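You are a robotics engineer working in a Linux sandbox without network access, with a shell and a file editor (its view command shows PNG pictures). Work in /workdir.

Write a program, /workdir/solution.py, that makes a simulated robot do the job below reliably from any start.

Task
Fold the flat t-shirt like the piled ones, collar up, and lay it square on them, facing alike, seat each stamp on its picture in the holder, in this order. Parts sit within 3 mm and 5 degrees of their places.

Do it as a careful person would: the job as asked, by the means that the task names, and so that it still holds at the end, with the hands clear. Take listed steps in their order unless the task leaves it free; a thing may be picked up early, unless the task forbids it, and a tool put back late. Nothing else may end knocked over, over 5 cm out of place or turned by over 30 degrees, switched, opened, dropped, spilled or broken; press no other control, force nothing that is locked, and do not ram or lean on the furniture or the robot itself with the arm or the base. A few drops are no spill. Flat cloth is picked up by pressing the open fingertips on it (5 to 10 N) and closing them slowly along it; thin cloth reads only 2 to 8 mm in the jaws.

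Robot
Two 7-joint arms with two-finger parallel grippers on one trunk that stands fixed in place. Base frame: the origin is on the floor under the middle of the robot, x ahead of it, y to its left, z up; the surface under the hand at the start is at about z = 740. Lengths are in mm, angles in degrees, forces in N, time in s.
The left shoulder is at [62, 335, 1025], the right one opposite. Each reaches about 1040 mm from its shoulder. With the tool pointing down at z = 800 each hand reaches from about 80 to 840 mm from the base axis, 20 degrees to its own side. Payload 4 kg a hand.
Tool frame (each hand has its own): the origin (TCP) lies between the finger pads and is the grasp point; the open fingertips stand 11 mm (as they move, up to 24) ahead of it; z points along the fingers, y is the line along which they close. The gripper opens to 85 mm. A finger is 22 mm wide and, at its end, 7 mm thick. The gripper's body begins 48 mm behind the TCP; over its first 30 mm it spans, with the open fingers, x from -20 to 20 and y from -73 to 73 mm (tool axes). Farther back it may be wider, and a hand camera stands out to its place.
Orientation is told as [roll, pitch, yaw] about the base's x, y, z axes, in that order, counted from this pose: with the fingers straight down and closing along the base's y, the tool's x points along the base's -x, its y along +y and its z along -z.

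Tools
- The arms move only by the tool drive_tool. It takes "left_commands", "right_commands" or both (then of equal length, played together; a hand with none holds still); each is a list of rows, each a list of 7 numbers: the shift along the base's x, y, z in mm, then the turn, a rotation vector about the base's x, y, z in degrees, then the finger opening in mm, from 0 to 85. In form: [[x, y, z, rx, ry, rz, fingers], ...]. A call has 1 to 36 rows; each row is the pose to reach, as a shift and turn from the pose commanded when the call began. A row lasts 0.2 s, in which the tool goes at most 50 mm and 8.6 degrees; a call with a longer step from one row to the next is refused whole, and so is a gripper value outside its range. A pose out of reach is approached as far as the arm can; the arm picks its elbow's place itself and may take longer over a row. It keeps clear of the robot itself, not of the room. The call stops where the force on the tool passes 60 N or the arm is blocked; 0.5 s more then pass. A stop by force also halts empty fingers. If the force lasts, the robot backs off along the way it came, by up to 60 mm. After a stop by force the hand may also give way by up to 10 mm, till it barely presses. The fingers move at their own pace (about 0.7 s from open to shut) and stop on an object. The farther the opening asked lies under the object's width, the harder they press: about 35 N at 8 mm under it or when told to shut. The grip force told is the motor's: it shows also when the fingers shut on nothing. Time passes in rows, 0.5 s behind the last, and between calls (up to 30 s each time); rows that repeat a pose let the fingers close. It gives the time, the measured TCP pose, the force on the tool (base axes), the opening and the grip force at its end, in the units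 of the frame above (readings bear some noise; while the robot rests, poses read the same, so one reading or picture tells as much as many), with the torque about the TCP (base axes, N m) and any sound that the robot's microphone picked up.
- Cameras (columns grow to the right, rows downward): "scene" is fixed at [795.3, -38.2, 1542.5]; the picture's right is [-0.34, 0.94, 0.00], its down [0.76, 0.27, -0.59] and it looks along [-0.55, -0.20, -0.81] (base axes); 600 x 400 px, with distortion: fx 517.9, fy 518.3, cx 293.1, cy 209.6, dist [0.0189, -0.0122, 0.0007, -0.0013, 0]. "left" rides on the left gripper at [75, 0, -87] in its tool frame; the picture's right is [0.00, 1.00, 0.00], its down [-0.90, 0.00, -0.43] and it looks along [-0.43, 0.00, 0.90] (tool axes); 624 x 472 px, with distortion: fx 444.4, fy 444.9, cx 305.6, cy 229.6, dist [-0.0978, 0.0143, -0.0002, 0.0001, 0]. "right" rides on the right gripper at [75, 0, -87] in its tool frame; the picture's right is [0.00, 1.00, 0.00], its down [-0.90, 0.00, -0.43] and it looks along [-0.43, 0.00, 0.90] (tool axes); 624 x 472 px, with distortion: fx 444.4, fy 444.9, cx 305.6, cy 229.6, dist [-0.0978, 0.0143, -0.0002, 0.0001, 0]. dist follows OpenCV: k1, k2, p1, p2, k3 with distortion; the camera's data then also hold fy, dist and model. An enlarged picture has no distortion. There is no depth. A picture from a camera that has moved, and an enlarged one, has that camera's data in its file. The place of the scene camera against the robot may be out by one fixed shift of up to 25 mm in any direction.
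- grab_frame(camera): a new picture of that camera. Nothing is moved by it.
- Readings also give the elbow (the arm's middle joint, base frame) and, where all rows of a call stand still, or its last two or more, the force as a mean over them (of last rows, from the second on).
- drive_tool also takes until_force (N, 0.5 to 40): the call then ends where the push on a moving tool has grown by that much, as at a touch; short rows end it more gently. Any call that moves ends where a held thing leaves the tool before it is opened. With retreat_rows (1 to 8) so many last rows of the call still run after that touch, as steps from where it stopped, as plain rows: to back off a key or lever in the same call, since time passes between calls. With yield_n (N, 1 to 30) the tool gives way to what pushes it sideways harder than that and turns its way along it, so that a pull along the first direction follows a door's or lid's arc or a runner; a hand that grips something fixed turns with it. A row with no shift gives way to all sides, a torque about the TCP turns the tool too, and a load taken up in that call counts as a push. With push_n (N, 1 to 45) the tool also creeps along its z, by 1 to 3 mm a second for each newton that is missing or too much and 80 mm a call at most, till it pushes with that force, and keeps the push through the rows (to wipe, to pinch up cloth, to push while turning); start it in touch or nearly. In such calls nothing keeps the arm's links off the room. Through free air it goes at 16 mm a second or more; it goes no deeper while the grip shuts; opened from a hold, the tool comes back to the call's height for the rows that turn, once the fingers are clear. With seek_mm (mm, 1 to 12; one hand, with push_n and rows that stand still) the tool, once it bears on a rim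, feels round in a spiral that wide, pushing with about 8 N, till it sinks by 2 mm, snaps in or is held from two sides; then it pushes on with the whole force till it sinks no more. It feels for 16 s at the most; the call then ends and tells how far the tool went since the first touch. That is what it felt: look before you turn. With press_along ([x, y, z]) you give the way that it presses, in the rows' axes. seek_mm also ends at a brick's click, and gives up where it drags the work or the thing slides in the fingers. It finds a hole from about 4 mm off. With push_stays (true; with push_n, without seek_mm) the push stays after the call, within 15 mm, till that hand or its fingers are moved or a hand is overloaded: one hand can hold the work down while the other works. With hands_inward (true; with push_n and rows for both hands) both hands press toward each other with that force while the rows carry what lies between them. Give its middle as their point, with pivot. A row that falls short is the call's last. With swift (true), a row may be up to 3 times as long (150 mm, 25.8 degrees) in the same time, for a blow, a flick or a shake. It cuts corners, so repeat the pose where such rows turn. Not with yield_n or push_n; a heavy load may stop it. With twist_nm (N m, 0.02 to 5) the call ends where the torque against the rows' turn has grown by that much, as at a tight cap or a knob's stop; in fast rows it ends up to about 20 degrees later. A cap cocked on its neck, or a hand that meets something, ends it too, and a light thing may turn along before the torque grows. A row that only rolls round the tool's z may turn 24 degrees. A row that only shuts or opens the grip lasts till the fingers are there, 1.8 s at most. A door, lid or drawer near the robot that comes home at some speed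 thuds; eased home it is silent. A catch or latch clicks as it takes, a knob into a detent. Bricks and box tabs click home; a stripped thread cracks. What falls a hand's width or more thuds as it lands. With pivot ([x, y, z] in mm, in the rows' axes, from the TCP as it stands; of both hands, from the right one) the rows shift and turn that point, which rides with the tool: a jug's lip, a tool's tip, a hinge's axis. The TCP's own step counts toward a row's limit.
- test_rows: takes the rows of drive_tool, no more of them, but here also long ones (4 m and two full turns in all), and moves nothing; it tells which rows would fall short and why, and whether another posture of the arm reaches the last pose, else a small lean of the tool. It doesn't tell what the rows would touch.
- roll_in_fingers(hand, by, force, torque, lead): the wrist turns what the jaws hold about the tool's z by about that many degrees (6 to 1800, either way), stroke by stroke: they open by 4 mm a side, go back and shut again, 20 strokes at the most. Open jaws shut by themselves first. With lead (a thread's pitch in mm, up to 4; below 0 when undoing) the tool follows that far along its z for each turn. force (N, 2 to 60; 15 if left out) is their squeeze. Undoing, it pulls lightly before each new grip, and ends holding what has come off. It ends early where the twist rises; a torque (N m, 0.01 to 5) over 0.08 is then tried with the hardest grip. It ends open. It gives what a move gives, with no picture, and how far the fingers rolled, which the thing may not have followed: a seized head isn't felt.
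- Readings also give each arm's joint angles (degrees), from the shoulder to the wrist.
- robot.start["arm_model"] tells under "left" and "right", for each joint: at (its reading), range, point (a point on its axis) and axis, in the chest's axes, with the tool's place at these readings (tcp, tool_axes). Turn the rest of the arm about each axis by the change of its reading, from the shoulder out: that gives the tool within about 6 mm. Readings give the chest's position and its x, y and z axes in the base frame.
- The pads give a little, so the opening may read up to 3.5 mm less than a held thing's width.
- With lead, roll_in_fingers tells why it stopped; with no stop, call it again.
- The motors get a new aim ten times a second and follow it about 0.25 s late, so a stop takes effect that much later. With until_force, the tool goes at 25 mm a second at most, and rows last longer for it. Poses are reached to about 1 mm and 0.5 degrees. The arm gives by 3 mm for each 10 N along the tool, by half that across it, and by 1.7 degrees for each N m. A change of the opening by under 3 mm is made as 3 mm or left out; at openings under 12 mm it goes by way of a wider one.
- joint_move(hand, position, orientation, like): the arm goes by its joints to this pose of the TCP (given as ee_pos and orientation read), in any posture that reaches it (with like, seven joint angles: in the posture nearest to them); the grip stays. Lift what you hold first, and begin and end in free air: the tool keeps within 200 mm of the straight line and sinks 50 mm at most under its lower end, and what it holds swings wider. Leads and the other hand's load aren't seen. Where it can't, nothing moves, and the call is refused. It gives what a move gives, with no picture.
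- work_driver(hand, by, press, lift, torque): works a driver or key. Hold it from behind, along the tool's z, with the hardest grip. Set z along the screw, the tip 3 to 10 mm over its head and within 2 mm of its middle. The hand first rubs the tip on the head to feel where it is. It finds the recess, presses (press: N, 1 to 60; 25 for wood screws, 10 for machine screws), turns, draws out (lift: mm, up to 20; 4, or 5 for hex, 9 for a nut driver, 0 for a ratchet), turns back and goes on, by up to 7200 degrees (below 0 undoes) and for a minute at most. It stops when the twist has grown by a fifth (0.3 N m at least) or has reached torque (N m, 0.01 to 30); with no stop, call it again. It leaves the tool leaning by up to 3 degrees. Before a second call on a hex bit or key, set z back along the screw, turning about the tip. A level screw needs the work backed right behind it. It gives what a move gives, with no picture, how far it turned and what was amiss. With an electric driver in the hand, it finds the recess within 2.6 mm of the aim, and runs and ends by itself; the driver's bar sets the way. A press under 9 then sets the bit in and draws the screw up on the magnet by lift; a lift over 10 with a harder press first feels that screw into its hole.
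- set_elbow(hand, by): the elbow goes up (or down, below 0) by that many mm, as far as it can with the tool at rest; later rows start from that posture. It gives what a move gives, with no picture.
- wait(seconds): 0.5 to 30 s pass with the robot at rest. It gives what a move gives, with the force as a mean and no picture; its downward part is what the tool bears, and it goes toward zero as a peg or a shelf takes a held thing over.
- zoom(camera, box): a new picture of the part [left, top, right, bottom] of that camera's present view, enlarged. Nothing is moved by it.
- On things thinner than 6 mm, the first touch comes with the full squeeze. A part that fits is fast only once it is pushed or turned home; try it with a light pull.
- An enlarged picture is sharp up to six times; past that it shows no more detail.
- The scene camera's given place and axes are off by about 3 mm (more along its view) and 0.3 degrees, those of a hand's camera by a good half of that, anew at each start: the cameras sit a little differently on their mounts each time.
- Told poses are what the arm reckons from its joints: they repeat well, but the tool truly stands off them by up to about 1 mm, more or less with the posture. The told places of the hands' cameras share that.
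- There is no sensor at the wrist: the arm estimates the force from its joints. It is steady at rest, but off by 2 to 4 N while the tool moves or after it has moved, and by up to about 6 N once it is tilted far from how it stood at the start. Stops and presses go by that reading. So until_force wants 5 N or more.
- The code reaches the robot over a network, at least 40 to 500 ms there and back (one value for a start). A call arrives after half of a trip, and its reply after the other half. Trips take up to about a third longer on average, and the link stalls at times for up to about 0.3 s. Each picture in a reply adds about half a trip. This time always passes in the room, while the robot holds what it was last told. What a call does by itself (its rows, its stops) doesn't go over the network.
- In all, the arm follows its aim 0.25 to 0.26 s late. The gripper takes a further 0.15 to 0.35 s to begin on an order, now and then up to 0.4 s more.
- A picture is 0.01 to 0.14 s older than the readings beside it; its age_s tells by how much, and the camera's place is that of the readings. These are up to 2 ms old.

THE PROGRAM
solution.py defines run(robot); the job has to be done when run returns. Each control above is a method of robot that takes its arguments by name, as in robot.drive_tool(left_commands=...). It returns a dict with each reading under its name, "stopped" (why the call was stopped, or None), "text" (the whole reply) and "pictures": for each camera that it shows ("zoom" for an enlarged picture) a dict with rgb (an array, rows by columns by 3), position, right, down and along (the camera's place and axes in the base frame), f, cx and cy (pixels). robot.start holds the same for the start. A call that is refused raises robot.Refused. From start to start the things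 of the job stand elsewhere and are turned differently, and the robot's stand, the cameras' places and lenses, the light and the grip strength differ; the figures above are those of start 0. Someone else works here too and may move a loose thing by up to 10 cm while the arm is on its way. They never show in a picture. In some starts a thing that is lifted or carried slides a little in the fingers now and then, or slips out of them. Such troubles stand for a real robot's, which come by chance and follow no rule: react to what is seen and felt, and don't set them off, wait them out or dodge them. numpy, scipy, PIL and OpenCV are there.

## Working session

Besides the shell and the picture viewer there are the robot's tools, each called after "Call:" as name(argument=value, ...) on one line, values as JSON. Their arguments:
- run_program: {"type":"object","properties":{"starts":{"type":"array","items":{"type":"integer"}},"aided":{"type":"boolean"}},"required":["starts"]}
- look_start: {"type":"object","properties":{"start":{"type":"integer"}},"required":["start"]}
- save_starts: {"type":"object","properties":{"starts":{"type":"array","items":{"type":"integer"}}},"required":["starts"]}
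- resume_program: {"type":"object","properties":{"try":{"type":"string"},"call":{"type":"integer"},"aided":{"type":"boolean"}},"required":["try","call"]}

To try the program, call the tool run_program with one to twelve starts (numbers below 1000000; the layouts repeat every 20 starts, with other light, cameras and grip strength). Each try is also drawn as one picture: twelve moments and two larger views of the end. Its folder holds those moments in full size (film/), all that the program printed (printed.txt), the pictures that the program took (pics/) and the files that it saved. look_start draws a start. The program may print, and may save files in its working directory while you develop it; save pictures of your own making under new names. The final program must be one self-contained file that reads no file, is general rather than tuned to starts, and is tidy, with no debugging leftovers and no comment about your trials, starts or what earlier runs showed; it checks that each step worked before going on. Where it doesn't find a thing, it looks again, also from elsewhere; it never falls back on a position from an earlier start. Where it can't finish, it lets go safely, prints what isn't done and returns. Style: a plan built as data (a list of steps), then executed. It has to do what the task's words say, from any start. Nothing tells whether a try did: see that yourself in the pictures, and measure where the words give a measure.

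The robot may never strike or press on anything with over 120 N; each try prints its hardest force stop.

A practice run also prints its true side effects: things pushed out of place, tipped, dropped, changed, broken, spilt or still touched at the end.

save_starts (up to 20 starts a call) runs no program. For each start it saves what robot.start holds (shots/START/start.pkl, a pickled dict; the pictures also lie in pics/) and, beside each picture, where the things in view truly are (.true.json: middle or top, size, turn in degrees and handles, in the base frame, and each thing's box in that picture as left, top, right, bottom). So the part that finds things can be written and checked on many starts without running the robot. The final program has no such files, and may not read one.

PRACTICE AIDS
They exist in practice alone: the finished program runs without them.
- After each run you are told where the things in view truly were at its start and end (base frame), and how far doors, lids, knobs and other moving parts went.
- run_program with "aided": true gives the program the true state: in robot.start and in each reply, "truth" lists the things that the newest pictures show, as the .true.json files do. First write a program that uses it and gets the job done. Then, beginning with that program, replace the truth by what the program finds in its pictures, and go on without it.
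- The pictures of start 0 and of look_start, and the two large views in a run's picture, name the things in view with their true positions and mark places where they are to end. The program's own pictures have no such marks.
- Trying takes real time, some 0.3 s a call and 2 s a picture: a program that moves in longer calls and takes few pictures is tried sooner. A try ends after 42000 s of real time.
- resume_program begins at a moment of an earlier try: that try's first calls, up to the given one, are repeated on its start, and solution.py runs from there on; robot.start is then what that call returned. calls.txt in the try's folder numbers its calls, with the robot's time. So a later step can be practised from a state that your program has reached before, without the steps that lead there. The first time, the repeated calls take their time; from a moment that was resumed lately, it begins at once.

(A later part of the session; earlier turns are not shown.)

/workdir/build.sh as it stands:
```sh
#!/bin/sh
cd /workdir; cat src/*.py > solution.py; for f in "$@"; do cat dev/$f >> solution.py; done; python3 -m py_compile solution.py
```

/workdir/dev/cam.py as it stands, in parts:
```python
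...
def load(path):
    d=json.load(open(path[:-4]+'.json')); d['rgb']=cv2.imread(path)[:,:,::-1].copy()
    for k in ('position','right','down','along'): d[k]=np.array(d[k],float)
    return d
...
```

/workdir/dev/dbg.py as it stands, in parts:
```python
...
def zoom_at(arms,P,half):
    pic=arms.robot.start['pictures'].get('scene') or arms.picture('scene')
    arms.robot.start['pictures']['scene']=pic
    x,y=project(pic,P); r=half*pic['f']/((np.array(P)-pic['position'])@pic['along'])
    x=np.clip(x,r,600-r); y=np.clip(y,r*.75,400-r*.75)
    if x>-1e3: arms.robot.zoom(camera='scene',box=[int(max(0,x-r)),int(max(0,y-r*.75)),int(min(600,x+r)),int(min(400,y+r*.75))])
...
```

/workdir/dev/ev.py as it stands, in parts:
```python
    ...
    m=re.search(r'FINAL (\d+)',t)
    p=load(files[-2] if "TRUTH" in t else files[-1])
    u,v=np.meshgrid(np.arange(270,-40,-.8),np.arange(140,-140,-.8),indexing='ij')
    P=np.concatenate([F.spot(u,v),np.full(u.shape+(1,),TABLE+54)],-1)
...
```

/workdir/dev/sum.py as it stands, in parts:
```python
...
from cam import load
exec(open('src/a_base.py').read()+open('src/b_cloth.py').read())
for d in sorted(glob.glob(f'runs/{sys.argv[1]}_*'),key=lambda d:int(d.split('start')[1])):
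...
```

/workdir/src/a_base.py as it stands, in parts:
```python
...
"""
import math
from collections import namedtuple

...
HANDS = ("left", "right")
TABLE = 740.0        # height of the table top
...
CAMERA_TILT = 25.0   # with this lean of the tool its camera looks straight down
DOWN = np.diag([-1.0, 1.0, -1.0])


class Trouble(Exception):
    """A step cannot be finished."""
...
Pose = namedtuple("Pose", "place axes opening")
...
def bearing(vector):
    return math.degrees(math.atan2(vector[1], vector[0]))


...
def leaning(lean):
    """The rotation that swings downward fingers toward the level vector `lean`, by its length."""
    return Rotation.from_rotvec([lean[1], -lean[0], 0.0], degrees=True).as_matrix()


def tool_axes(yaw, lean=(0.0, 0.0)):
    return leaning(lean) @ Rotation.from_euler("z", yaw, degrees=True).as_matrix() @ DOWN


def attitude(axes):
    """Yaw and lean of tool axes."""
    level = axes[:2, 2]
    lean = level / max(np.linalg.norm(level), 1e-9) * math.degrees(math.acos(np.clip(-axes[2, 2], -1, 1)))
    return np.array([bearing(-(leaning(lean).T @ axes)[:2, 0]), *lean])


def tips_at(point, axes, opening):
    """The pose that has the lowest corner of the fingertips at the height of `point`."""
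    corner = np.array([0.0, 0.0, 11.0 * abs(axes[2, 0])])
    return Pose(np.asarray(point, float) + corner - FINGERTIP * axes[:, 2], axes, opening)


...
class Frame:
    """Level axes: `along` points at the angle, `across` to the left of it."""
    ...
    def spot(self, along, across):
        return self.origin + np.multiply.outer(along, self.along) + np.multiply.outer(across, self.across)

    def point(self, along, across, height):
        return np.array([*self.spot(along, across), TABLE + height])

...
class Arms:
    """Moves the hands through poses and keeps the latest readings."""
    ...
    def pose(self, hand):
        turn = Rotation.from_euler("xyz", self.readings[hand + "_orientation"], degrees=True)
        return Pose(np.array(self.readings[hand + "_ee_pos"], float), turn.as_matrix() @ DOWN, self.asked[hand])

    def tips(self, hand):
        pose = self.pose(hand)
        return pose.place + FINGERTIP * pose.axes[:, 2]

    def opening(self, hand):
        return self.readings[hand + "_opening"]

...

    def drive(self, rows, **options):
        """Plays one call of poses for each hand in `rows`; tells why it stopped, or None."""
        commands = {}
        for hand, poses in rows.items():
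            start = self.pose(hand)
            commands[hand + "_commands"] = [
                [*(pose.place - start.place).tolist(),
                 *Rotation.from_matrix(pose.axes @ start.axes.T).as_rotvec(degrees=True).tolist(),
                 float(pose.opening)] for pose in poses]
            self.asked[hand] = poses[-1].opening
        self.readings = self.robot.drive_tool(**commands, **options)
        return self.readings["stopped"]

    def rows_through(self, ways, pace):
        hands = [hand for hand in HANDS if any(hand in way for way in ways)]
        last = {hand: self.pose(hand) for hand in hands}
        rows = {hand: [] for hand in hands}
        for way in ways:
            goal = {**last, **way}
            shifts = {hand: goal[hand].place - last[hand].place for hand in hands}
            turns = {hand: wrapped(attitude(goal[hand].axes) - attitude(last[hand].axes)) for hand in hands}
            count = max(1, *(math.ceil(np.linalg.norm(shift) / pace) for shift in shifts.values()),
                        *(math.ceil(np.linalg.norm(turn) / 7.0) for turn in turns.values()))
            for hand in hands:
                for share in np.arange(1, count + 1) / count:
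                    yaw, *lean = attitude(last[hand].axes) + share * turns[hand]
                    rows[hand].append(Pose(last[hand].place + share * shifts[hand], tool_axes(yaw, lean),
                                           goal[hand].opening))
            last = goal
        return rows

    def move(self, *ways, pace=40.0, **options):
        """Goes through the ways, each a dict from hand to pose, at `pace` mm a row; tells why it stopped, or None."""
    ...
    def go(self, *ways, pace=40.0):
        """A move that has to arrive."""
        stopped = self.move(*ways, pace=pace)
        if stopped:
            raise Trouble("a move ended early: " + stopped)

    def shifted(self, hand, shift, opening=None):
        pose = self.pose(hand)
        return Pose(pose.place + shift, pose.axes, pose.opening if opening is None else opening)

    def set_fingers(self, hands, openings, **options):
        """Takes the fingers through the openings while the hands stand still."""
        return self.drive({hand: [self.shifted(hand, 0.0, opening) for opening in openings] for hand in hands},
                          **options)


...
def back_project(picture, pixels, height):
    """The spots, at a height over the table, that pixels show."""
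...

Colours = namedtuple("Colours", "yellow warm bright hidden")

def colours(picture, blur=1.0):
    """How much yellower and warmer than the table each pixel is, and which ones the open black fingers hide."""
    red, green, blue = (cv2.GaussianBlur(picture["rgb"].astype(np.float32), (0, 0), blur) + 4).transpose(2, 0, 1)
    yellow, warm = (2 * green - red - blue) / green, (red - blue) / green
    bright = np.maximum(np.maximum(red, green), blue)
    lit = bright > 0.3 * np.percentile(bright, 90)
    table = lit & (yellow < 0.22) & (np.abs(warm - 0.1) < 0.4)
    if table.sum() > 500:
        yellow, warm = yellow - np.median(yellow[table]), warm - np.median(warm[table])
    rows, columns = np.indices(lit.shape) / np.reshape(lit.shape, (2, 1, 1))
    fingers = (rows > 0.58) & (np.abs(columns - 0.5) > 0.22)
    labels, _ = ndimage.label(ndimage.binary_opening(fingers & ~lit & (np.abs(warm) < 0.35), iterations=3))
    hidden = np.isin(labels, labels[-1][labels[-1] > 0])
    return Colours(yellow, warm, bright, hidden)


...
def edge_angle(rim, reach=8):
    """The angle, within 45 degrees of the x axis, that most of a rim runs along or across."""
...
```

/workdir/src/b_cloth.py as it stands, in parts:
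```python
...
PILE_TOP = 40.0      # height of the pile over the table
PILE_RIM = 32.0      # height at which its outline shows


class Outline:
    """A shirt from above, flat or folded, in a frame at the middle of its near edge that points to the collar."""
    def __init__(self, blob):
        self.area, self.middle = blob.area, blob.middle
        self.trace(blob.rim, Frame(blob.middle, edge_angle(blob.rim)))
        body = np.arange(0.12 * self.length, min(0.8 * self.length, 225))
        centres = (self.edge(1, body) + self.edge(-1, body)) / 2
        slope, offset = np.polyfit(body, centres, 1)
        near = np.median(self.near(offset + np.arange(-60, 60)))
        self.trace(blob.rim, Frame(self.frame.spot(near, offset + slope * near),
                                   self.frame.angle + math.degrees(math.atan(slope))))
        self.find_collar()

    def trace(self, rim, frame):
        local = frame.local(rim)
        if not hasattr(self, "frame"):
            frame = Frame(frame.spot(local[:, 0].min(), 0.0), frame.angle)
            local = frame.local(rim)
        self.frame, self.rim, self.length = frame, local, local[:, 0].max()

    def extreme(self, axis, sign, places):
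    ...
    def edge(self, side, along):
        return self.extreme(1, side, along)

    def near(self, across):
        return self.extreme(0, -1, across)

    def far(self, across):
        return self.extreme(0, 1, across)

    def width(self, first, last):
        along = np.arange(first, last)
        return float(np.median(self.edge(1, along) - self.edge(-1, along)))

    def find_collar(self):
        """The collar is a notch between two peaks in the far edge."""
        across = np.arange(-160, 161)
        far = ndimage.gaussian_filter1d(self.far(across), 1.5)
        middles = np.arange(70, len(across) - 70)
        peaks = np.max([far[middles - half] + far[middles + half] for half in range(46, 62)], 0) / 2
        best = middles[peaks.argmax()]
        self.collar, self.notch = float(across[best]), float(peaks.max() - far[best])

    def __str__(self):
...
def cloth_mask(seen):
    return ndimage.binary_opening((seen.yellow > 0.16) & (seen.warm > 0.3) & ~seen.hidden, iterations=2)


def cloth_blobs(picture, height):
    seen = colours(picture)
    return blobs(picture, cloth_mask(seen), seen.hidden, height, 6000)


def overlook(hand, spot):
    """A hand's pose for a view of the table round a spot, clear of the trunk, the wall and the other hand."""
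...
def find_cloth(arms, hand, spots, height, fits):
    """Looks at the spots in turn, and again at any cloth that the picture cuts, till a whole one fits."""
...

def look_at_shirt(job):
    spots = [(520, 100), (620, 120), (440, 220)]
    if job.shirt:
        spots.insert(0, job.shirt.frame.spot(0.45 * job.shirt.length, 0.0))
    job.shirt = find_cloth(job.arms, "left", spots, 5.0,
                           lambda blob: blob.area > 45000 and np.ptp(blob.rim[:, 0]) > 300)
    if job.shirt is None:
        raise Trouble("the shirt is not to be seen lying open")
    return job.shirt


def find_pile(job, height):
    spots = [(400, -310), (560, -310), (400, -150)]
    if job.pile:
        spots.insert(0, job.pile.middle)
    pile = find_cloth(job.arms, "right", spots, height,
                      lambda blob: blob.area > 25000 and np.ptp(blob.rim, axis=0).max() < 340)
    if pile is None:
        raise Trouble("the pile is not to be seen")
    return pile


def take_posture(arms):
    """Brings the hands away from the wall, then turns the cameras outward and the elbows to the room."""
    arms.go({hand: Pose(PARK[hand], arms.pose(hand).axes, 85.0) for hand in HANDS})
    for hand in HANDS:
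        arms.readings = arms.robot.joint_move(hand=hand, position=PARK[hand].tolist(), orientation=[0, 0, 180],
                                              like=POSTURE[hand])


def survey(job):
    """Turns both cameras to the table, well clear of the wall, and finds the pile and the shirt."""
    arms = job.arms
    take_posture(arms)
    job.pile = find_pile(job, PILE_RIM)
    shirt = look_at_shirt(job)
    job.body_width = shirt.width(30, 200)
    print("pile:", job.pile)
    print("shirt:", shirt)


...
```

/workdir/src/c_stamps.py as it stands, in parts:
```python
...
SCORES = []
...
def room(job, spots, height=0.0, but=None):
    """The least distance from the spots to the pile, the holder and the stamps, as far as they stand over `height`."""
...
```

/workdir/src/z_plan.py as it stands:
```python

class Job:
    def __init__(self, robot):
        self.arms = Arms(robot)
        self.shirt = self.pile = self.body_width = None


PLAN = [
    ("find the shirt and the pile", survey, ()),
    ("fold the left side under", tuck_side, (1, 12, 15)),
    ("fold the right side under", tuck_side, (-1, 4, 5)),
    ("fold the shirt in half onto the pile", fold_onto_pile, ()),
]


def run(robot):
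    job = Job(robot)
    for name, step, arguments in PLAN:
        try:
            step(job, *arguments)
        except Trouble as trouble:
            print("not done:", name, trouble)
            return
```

View /workdir/dev/m.jpg

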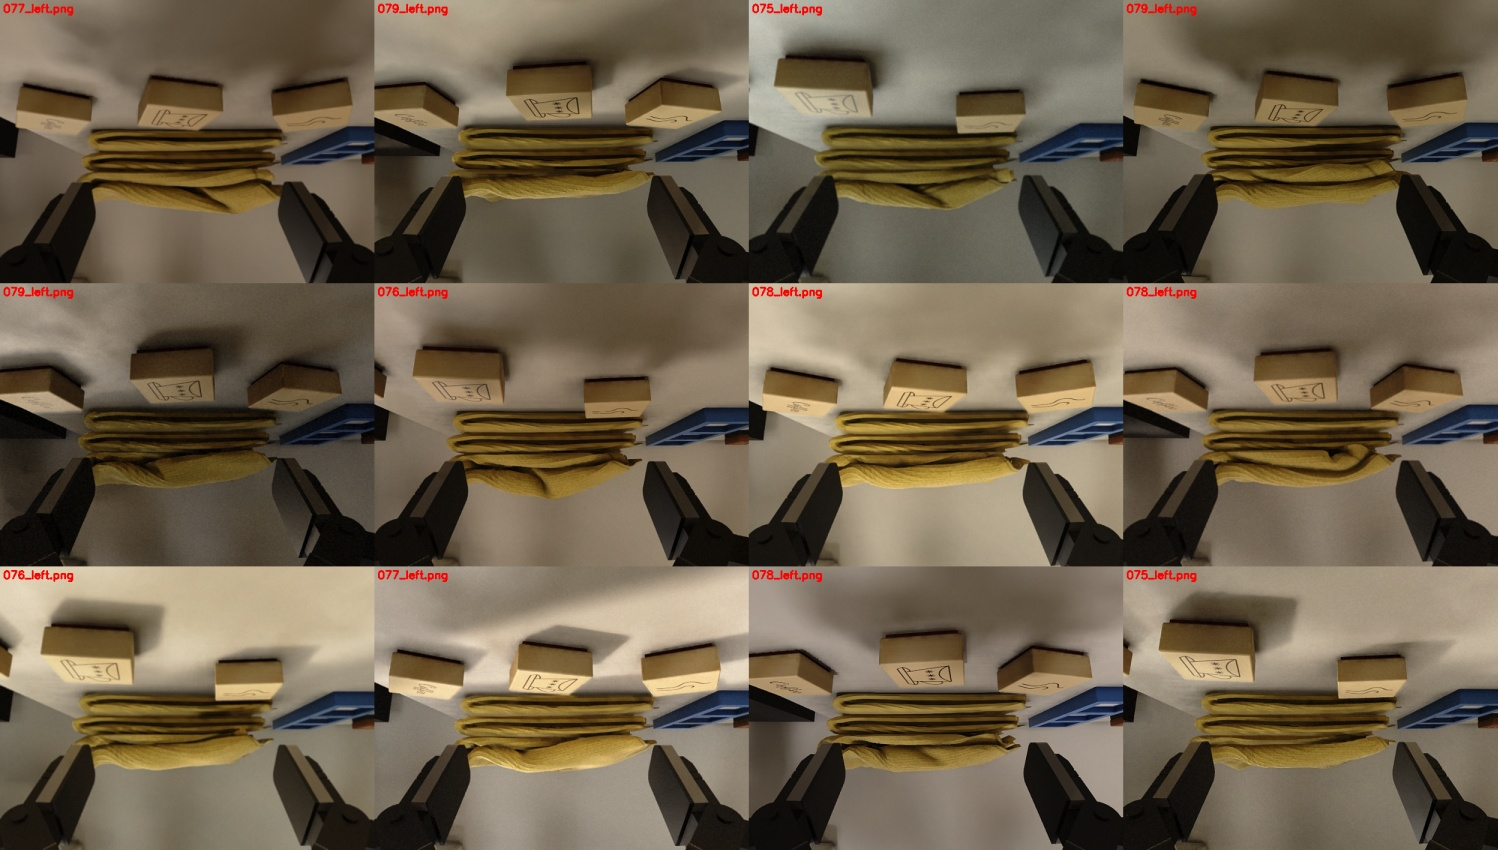

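```bash
cd /workdir; cp -r src dev/src_020; python3 - <<'E'
s=open('src/b_cloth.py').read()
head=s[:s.index('def look_at_shirt(job):')]
head=head.replace('''        self.area, self.middle = blob.area, blob.middle
        self.trace(blob.rim, Frame(blob.middle, edge_angle(blob.rim)))
''','''        self.middle = blob.middle
        rough = Frame(blob.middle, edge_angle(blob.rim))
        self.trace(blob.rim, Frame(rough.spot(rough.local(blob.rim)[:, 0].min(), 0.0), rough.angle))
''')
head=head.replace('''        self.find_collar()
''','''        self.collar = self.find_collar()
''')
head=head.replace('''        local = frame.local(rim)
        if not hasattr(self, "frame"):
            frame = Frame(frame.spot(local[:, 0].min(), 0.0), frame.angle)
            local = frame.local(rim)
        self.frame, self.rim, self.length = frame, local, local[:, 0].max()
''','''        self.frame, self.rim = frame, frame.local(rim)
        self.length = self.rim[:, 0].max()
''')
head=head.replace('''        """The collar is a notch between two peaks in the far edge."""''','''        """How far across the collar's middle lies: it is a notch between two peaks in the far edge."""''')
head=head.replace('''        best = middles[peaks.argmax()]
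        self.collar, self.notch = float(across[best]), float(peaks.max() - far[best])
''','''        return float(across[middles[peaks.argmax()]])
''')
head=head.replace('''PILE_RIM = 32.0      # height at which its outline shows
''','''PILE_RIM = 32.0      # height at which its outline shows
LAID_RIM = 54.0      # the same for a shirt laid on it
''')
tail='''def look_at_shirt(job):
    spots = [(520, 100), (620, 120), (440, 220)]
    if job.shirt:
        spots.insert(0, job.shirt.frame.spot(0.45 * job.shirt.length, 0.0))
    job.arms.go({"right": overlook("right", job.pile.middle)})
    job.shirt = find_cloth(job.arms, "left", spots, 5.0,
                           lambda blob: blob.area > 45000 and np.ptp(blob.rim[:, 0]) > 300)
    if job.shirt is None:
        raise Trouble("the shirt is not to be seen lying open")
    print("shirt:", job.shirt)


def look_at_pile(job, height=PILE_RIM):
    spots = [(400, -310), (560, -310), (400, -150)]
    if job.pile:
        spots.insert(0, job.pile.middle)
    pile = find_cloth(job.arms, "right", spots, height,
                      lambda blob: blob.area > 25000 and np.ptp(blob.rim, axis=0).max() < 340)
    if pile is None:
        raise Trouble("the pile is not to be seen")
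    job.pile = pile
    print("pile:", pile)


def lies_as_seen(arms, hand, shirt):
    """Whether a hand's camera shows cloth inside the shirt's outline, and none outside it, near the fingers."""
    picture = arms.picture(hand)
    seen = colours(picture)
    rows, columns = np.nonzero(seen.lit[::12, ::12] & ~seen.hidden[::12, ::12])
    spots = back_project(picture, np.column_stack([columns, rows]) * 12, 8.0)
    rim = shirt.rim[::4].astype(np.float32)
    depth = np.array([cv2.pointPolygonTest(rim, tuple(spot), True) for spot in shirt.frame.local(spots)])
    wrong = np.where(cloth_mask(seen)[::12, ::12][rows, columns], depth < -12, depth > 12)
    LOG("as seen", hand, "%.3f" % wrong[np.linalg.norm(spots - arms.tips(hand)[:2], axis=1) < 130].mean())
    return wrong[np.linalg.norm(spots - arms.tips(hand)[:2], axis=1) < 130].mean() < TUNE["moved"]


def survey(job):
    """Turns both cameras to the table, well clear of the wall, and finds the pile and the shirt."""
    job.arms.take_posture()
    look_at_pile(job)
    look_at_shirt(job)
    job.body_width = job.shirt.width(30, 200)


# ---------------------------------------------------------------- folding

TUCK_UP = [(15, 70), (55, 130), (115, 172), (175, 180)]   # way of the fold line: inward, and height
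TUCK_DOWN = [(150, 150), (60, 62), (30, 35)]
PINCH_LEAN = {"left": 24.0, "right": 3.0}    # of the hands side by side, so that they keep clear of each other
CARRY_LEAN = {"left": 36.0, "right": 2.0}
TUNE = dict(spread=(1, 6), half=58, gather=14, moved=0.5, open=80)


def pinch(job, spots, axes, opening, least):
    """Presses the open fingertips on the shirt at the spots and closes them along it, on at least so much cloth."""
    arms = job.arms

    def over(height):
        return {hand: tips_at([*spots[hand], TABLE + height], axes[hand], opening) for hand in HANDS}
    arms.go(over(90), over(35))
    if not all([lies_as_seen(arms, hand, job.shirt) for hand in HANDS]):
        raise Trouble("the shirt has moved")
    arms.go(over(5), pace=10)
    arms.set_fingers(HANDS, [opening, *np.linspace(opening, 0, round(opening / 13) + 1)], push_n=7)
    if min(arms.opening(hand) for hand in HANDS) < least:
        raise Trouble("the pinch holds too little cloth")


def fold_line(job, side, hem_width):
    """The ends of a side's fold line in the shirt's frame; `hem_width` is the width with that side still open."""
    shirt, half = job.shirt, job.pile.width(40, 170) / 2 - 3
    flap = job.body_width / 2 - half + TUNE["spread"][0]
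    hem = np.median(shirt.edge(-side, np.arange(15, 60))) + side * (hem_width - flap)
    shoulder = shirt.collar + side * (half - TUNE["spread"][1])
    top = max(shirt.far(shoulder + side * 15), shirt.far(shoulder - side * 15) - 15)
    return np.array([[shirt.near(hem - side * 15) + 18, hem], [top - 22, shoulder]])


def is_tucked(shirt, side, ends):
    """Whether a side's edge runs straight and near to its fold line."""
    along = np.arange(*ends[:, 0])
    beyond = side * (shirt.edge(side, along) - np.interp(along, *ends.T))
    LOG("tucked %.0f %.0f" % (beyond.max(), beyond.max() - np.median(beyond)))
    return beyond.max() < min(40, np.median(beyond) + 22)


def swing_under(job, side, ends):
    """Lifts the shirt by a fold line till the side hangs, and lays it down again with the side beneath."""
    arms = job.arms
    spots = dict(zip(("right", "left"), job.shirt.frame.spot(*ends.T)))
    line = Frame(spots["right"], bearing(spots["left"] - spots["right"]))
    axes = {"right": tool_axes(180 + line.angle), "left": tool_axes(180 + line.angle, 22 * line.along)}
    pinch(job, spots, axes, 42, 1.5)
    held = {hand: line.local(arms.tips(hand))[0] for hand in HANDS}
    held["left"] += 2

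    def at(inward, height, opening=0.0):
        return {hand: tips_at(line.point(held[hand], -side * inward, height), axes[hand], opening) for hand in HANDS}
    arms.move(*(at(*way) for way in TUCK_UP), pace=28)
    arms.go(*(at(*way) for way in TUCK_DOWN), pace=25)
    arms.go(at(-2, 10), pace=15)
    arms.set_fingers(HANDS, [20])
    arms.go(at(-6, 40, 20), pace=15)
    arms.go(at(-6, 200, 20))


def tuck_side(job, side):
    """Folds a side of the shirt under, and looks anew each time till it is seen to lie folded."""
    hem_width = job.shirt.width(15, 60)
    for _ in range(4):
        try:
            swing_under(job, side, fold_line(job, side, hem_width))
        except Trouble as trouble:
            print("trying again:", trouble)
            job.arms.let_go()
        look_at_shirt(job)
        if is_tucked(job.shirt, side, fold_line(job, side, hem_width)):
            return
    raise Trouble("the side does not stay folded")


def side_by_side(frame, hand, pitch=0.0, roll=0.0):
    """Axes of a hand on a line across the frame; `roll` goes from 0 at the pinch to 1 for the carry."""
    lean = PINCH_LEAN[hand] + roll * (CARRY_LEAN[hand] - PINCH_LEAN[hand])
    return leaning(pitch * frame.along) @ tool_axes(270 + frame.angle, -lean * frame.across)


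def pinch_middle(job):
    """Pinches the folded strip through all its layers on its middle line, and gives that line's frame."""
    arms = job.arms
    for least in (5.5, 5.5, 3.0, 3.0):
        look_at_pile(job)
        strip, fold = job.shirt, job.shirt.length / 2 - 5
        near_fold = np.arange(fold - 20, fold + 20)
        centre = np.median(strip.edge(1, near_fold) + strip.edge(-1, near_fold)) / 2
        line = Frame(strip.frame.spot(fold, centre), strip.frame.angle)
        axes = {hand: side_by_side(line, hand) for hand in HANDS}
        arms.go({"left": Pose(line.point(0, 170, 300), axes["left"], 60),
                 "right": Pose(line.point(-60, -200, 300), axes["right"], 60)})
        try:
            pinch(job, {"left": line.spot(0.0, TUNE["half"]), "right": line.spot(0.0, -TUNE["half"])}, axes, TUNE["open"], least)
            return line
        except Trouble as trouble:
            print("trying again:", trouble)
        arms.let_go()
        arms.park()
        look_at_shirt(job)
    raise Trouble("the folded strip cannot be picked up")


def fold_onto_pile(job):
    """Lifts the strip by its middle line, so that it hangs in half, and lays it on the pile, collar end first.

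    While it hangs the hands draw together, or the sleeves' weight would swing the sides open.
    """
    arms = job.arms
    source = pinch_middle(job)
    target = Frame(job.pile.frame.spot(job.pile.length / 2 - 111, 1.0), job.pile.frame.angle)
    held = {hand: source.local(arms.tips(hand))[1] for hand in HANDS}

    def at(frame, along, height, pitch, gather, roll=1.0, opening=0.0):
        return {hand: tips_at(frame.point(along, held[hand] - np.sign(held[hand]) * gather * TUNE["gather"], height),
                              side_by_side(frame, hand, pitch, roll), opening) for hand in HANDS}
    arms.go(at(source, 0, 130, 10, 0.7, roll=0.8), at(source, 0, 270, 20, 1), pace=25)
    arms.go(at(target, 260, 270, 28, 1), pace=35)
    arms.go(at(target, 260, PILE_TOP + 202, 28, 1), at(target, 197, PILE_TOP + 148, 18, 1),
            at(target, 118, PILE_TOP + 82, 2, 0.5), pace=20)
    arms.go(at(target, 36, PILE_TOP + 22, -16, 0), pace=18)
    if min(arms.opening(hand) for hand in HANDS) < 1.5:
        raise Trouble("the shirt has slipped from the fingers")
    arms.set_fingers(HANDS, [26])
    arms.go(at(target, 29, PILE_TOP + 60, -16, 0, opening=26), pace=15)
    arms.go(at(target, 80, PILE_TOP + 190, -8, 0, opening=26))
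    arms.park()


def check_pile(job):
    """Compares the laid shirt's outline and collar with the pile as it was."""
    before = job.pile
    look_at_pile(job, LAID_RIM)
    top = job.pile
    rim = before.frame.local(top.frame.spot(*top.rim.T))
    edges = np.abs([rim.min(0) - before.rim.min(0), rim.max(0) - before.rim.max(0)]).max()
    size = np.abs(np.ptp(rim, axis=0) - np.ptp(before.rim, axis=0)).max()
    print("laid shirt: edges within %.0f mm and size within %.0f mm of the pile's, collar %.0f mm off its middle"
          % (edges, size, abs(top.collar)))
    if edges > 60:
        raise Trouble("the shirt does not lie folded on the pile")
    if max(edges, size, abs(top.collar)) > 25:
        print("not done: the shirt is not quite square on the pile")
'''
open('src/b_cloth.py','w').write(head+tail)

s=open('src/a_base.py').read()
s=s.replace('''DOWN = np.diag([-1.0, 1.0, -1.0])
''','''DOWN = np.diag([-1.0, 1.0, -1.0])
PARK = {"left": np.array([480.0, 200.0, 1080.0]), "right": np.array([450.0, -260.0, 1060.0])}
POSTURE = {"left": [12, 18, -8, 85, 0, 78, -20], "right": [48, 18, 46, 91, -10, 78, 0]}
''')
s=s.replace('''                          **options)


# ---------------------------------------------------------------- pictures
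''','''                          **options)

    def take_posture(self):
        """Brings the hands away from the wall, then turns the cameras outward and the elbows to the room."""
        self.go({hand: Pose(PARK[hand], self.pose(hand).axes, 85.0) for hand in HANDS})
        for hand in HANDS:
            self.readings = self.robot.joint_move(hand=hand, position=PARK[hand].tolist(), orientation=[0, 0, 180],
                                                  like=POSTURE[hand])

    def rise(self):
        """Raises hands that are low straight up, clear of all that lies on the table."""
        rises = {hand: TABLE + 180 - self.tips(hand)[2] for hand in HANDS}
        if max(rises.values()) > 0:
            self.move({hand: self.shifted(hand, [0, 0, rise]) for hand, rise in rises.items() if rise > 0}, pace=25)

    def let_go(self):
        """Lowers shut hands till what they hold is borne, opens them and raises them."""
        shut = [hand for hand in HANDS if self.asked[hand] < 40]
        if shut:
            drop = min(self.tips(hand)[2] for hand in shut) - TABLE - 8
            if drop > 0:
                self.move({hand: self.shifted(hand, [0, 0, -drop]) for hand in shut}, pace=5, until_force=6)
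            self.set_fingers(shut, [max(self.opening(hand) for hand in shut) + 15])
        self.rise()

    def park(self):
        self.rise()
        self.go({hand: Pose(PARK[hand], tool_axes(250), 85.0) for hand in HANDS})


# ---------------------------------------------------------------- pictures
''')
s=s.replace('''"yellow warm bright hidden"''','''"yellow warm lit hidden"''').replace("Colours(yellow, warm, bright, hidden)","Colours(yellow, warm, lit, hidden)")
open('src/a_base.py','w').write(s)

open('src/z_plan.py','w').write('''

# ---------------------------------------------------------------- the plan

class Job:
    """The arms, and what has been seen of the things."""

    def __init__(self, robot):
        self.arms = Arms(robot)
        self.shirt = self.body_width = self.pile = self.pockets = None


def clear_hands(job):
    job.arms.park()


PLAN = [
    ("find the pile and the shirt", survey, ()),
    ("fold the shirt's left side under", tuck_side, (1,)),
    ("fold the shirt's right side under", tuck_side, (-1,)),
    ("fold the shirt in half onto the pile", fold_onto_pile, ()),
    ("check the shirt on the pile", check_pile, ()),
    ("read the pictures in the holder", read_holder, ()),
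    ("find the stamps", find_stamps, ()),
    ("seat the stamp of the right pocket", seat_stamp, (0,)),
    ("seat the stamp of the middle pocket", seat_stamp, (1,)),
    ("seat the stamp of the left pocket", seat_stamp, (2,)),
    ("take the hands clear", clear_hands, ()),
]


def run(robot):
    job = Job(robot)
    for index, (name, step, arguments) in enumerate(PLAN):
        try:
            step(job, *arguments)
        except (Trouble, robot.Refused) as trouble:
            print("stopped, since", trouble)
            print("not done:", "; ".join(name for name, _, _ in PLAN[index:]))
            with contextlib.suppress(robot.Refused):
                job.arms.let_go()
            return
        print("done:", name)
''')
s=open('src/a_base.py').read().replace("import math\n","import contextlib\nimport math\n"); open('src/a_base.py','w').write(s)
E
grep -n "bright" src/*.py; grep -n "find_pile\|take_posture" src/*.py dev/t*.py dev/*.py | head -20
cat > dev/chk_tuck.py <<'E'
"""is_tucked on saved pictures"""
import sys,glob,re,types; sys.path.insert(0,'dev')
from cam import load
exec(open('src/a_base.py').read()+open('src/b_cloth.py').read())
out=[]
def LOG(*a): out.append(a[0][7:])
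for d in sorted(glob.glob(f'runs/{sys.argv[1]}_*'),key=lambda d:int(d.split('start')[1])):
    O=[]
    for f in sorted(glob.glob(d+'/pics/*_left.png'))[1:]:
        p=load(f)
        if p['along'][2]>-.9: continue
        b=[b for b in cloth_blobs(p,5.) if b.whole and b.area>45000 and np.ptp(b.rim[:,0])>300]
        if b: O.append(Outline(b[0]))
    if len(O)<3: continue
    o,a,s=O[0],O[-2],O[-1]
    job=types.SimpleNamespace(pile=types.SimpleNamespace(width=lambda *a:182),body_width=o.width(30,200))
    out.clear(); R=[]
    for side,before,after in ((1,o,a),(-1,a,s)):
        w=before.width(15,60)
        for sh in (before,after):
            job.shirt=sh; e=fold_line(job,side,w); R.append(bool(is_tucked(sh,side,e)))
            if sh is before: out.append('[%.0f %.0f|%.0f %.0f]'%(e[0,0],sh.near(e[0,1])+18,e[1,0],sh.far(e[1,1]+side*15)-22))
            else: out.append('[%.0f %.0f]'%(e[0,0],e[1,0]))
    print(d[5:].ljust(12),R,*out,sep='  ')
E
python3 dev/chk_tuck.py 020;  python3 dev/chk_tuck.py 019
```

```text
src/a_base.py:248:    bright = np.maximum(np.maximum(red, green), blue)
src/a_base.py:249:    lit = bright > 0.3 * np.percentile(bright, 90)
src/a_base.py:184:    def take_posture(self):
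src/b_cloth.py:133:    job.arms.take_posture()
dev/t3.py:5:    take_posture(arms)
dev/t3.py:6:    job.pile = find_pile(job, PILE_RIM); print(job.pile)
dev/t4.py:3:    take_posture(job.arms); job.pile=find_pile(job,PILE_RIM)
dev/t3.py:5:    take_posture(arms)
dev/t3.py:6:    job.pile = find_pile(job, PILE_RIM); print(job.pile)
dev/t4.py:3:    take_posture(job.arms); job.pile=find_pile(job,PILE_RIM)
020_start3    [False, True, False, True]  175 94  [19 18|402 402]  -4 7  [18 394]  169 91  [17 18|397 397]  15 4  [20 398]
020_start12   [False, True, False, True]  175 94  [18 18|404 404]  -2 4  [20 391]  168 90  [18 18|397 397]  21 6  [19 400]
020_start17   [False, True, False, True]  174 94  [18 18|399 399]  1 5  [12 389]  172 93  [14 17|398 398]  4 5  [20 400]
020_start23   [False, True, False, True]  174 94  [19 19|401 401]  -3 2  [13 373]  171 92  [16 18|397 397]  22 8  [20 382]
020_start32   [False, True, False, True]  174 94  [18 18|399 399]  -2 5  [13 390]  171 91  [16 16|397 397]  18 4  [18 398]
020_start37   [False, True, False, True]  173 94  [18 18|398 398]  -3 1  [14 388]  170 92  [18 18|393 393]  11 2  [18 395]
020_start43   [False, True, False, True]  174 94  [18 19|401 401]  -2 2  [14 394]  175 95  [16 18|401 401]  6 4  [19 397]
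020_start52   [False, True, False, True]  173 93  [18 18|400 400]  -6 2  [13 390]  172 92  [18 18|397 397]  13 3  [19 397]
020_start57   [False, True, False, True]  173 93  [18 18|399 399]  -2 3  [15 390]  172 94  [18 18|395 395]  5 4  [17 385]
020_start63   [False, True, False, True]  173 94  [19 18|399 399]  -5 6  [366 381]  170 92  [17 18|394 394]  19 6  [19 394]
020_start72   [False, True, False, True]  174 94  [19 19|402 402]  -3 4  [13 383]  171 93  [16 17|399 399]  13 3  [19 399]
020_start77   [False, True, False, True]  174 94  [18 18|400 400]  -6 1  [13 392]  172 92  [14 17|398 398]  1 2  [17 388]
019_start3    [False, True, False, True]  174 94  [19 19|402 402]  -7 3  [27 391]  168 91  [14 18|396 396]  26 10  [17 392]
019_start6    [False, True, False, True]  175 94  [18 18|401 401]  -6 1  [12 394]  170 91  [16 18|397 397]  8 3  [16 398]
019_start10   [False, True, False, True]  177 95  [19 19|406 406]  -9 2  [14 380]  172 92  [15 18|400 400]  8 7  [19 401]
019_start12   [False, True, False, True]  174 94  [19 18|403 403]  -2 2  [13 393]  166 88  [15 18|391 391]  14 2  [21 393]
019_start14   [False, True, False, True]  174 95  [18 18|402 402]  -6 5  [35 391]  166 87  [17 19|391 391]  21 5  [23 397]
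019_start17   [False, True, False, True]  174 94  [18 18|399 399]  -5 3  [15 381]  168 90  [18 16|396 396]  11 7  [18 395]
019_start18   [False, True, False, True]  175 94  [19 18|403 403]  -3 6  [12 379]  167 89  [18 17|393 391]  18 8  [19 392]
019_start32   [False, True, False, True]  172 93  [19 19|398 398]  -7 3  [14 387]  170 90  [17 18|393 393]  17 11  [17 394]
019_start34   [False, True, False, True]  175 94  [19 19|402 402]  -7 6  [18 390]  165 87  [17 16|397 397]  37 8  [19 394]
019_start37   [False, True, False, True]  172 94  [18 18|398 398]  -4 1  [13 378]  171 94  [15 17|397 397]  5 4  [18 394]
019_start57   [False, True, False, True]  173 93  [18 18|399 399]  -5 1  [14 384]  170 92  [16 17|396 396]  3 4  [19 394]
019_start77   [False, True, False, True]  174 94  [18 18|400 400]  -5 3  [13 389]  169 89  [19 18|394 390]  21 7  [19 398]
```

```bash
cd /workdir; python3 - <<'E'
s=open('src/b_cloth.py').read()
s=s.replace("[[shirt.near(hem - side * 15) + 18, hem]","[[np.clip(shirt.near(hem), -6, 6) + 18, hem]")
s=s.replace("min(40, np.median(beyond) + 22)","min(45, np.median(beyond) + 22)")
s=s.replace('''    print("shirt:", job.shirt)
''','''    LOG("shirt:", job.shirt)
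''').replace('''    print("pile:", pile)
''','''    LOG("pile:", pile)
''')
open('src/b_cloth.py','w').write(s)
s=open('dev/ev.py').read()
s=s.replace('''    p=load(files[-2] if "TRUTH" in t else files[-1])
''','''    p=[p for p in map(load,files) if abs(p['position'][2]-1170)<15][-1]
''')
open('dev/ev.py','w').write(s)
E
cat > dev/t6.py <<'E'

import os as _os
def _variant(job):
    s=int(_os.getcwd().split('start')[-1])
    n=VARIANTS.get(s,''); TUNE.update(KINDS.get(n,{})); LOG('variant',s,n)
    if 'lean' in TUNE:
        v=TUNE['lean']; PINCH_LEAN.update(left=v[0],right=v[2]); CARRY_LEAN.update(left=v[1],right=v[3])
def _truth(job,frame,cam):
    r=job.arms.robot.grab_frame(camera=cam)
    for t in r.get('truth',[]):
        if 'stamped' in t['name']: LOG('TRUTH top',t['top_z'],'corners',*[(*frame.local(c).round().astype(int).tolist(),int(c[2]-740)) for c in t['own_corners']+[t['neck']]])
def _strip(job):
    s=job.shirt; _truth(job,Frame(s.frame.spot(0,s.collar),s.frame.angle),'scene')
def _before(job):
    job.F=F=job.pile.frame; LOG('PILE',*F.origin,F.angle,job.pile.length,job.pile.width(40,170))
def _eval(job):
    F=job.F; _truth(job,F,'right')
    job.arms.move({'right':Pose(np.array([700,-330,1060.]),tool_axes(180),85)})
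    ax=tool_axes(270,(0,-52))
    job.arms.move({'left':Pose(F.point(115,260,260),ax,85)},{'left':Pose(F.point(115,230,75),ax,85)})
    job.arms.picture('left')
    job.arms.move({'left':Pose(F.point(115,260,260),ax,85)}); job.arms.park()
def _hook(arms,name,rows,o):
    if name=='pinch' and arms.asked['left']==0 and attitude(arms.pose('left').axes)[0]%360>230:
        zoom_at(arms,(arms.tips('left')+arms.tips('right'))/2+[0,0,100],200)
HOOK[0]=_hook
PLAN=[("v",_variant,())]+PLAN[:3]+[("s",_strip,())]+PLAN[3:4]+[("b",_before,())]+PLAN[4:5]+[("e",_eval,())]+PLAN[5:]
_print=print
def print(*a,**k):
    if not(a and a[0]=='done:'): _print(*a,**k)
E
cat > dev/v.py <<'E'

KINDS=dict(D={},E=dict(spread=(-3,2)),F=dict(spread=(-3,2),gather=20,lean=(24,40,3,2)),G=dict(spread=(-6,-1),gather=20,lean=(24,40,3,2)))
VARIANTS={20:'D',21:'E',22:'F',44:'G',25:'D',27:'E',28:'F',29:'G',31:'D',33:'E',35:'F',36:'G'}
E
./build.sh dbg.py v.py t6.py
```

```text
(no output)
```

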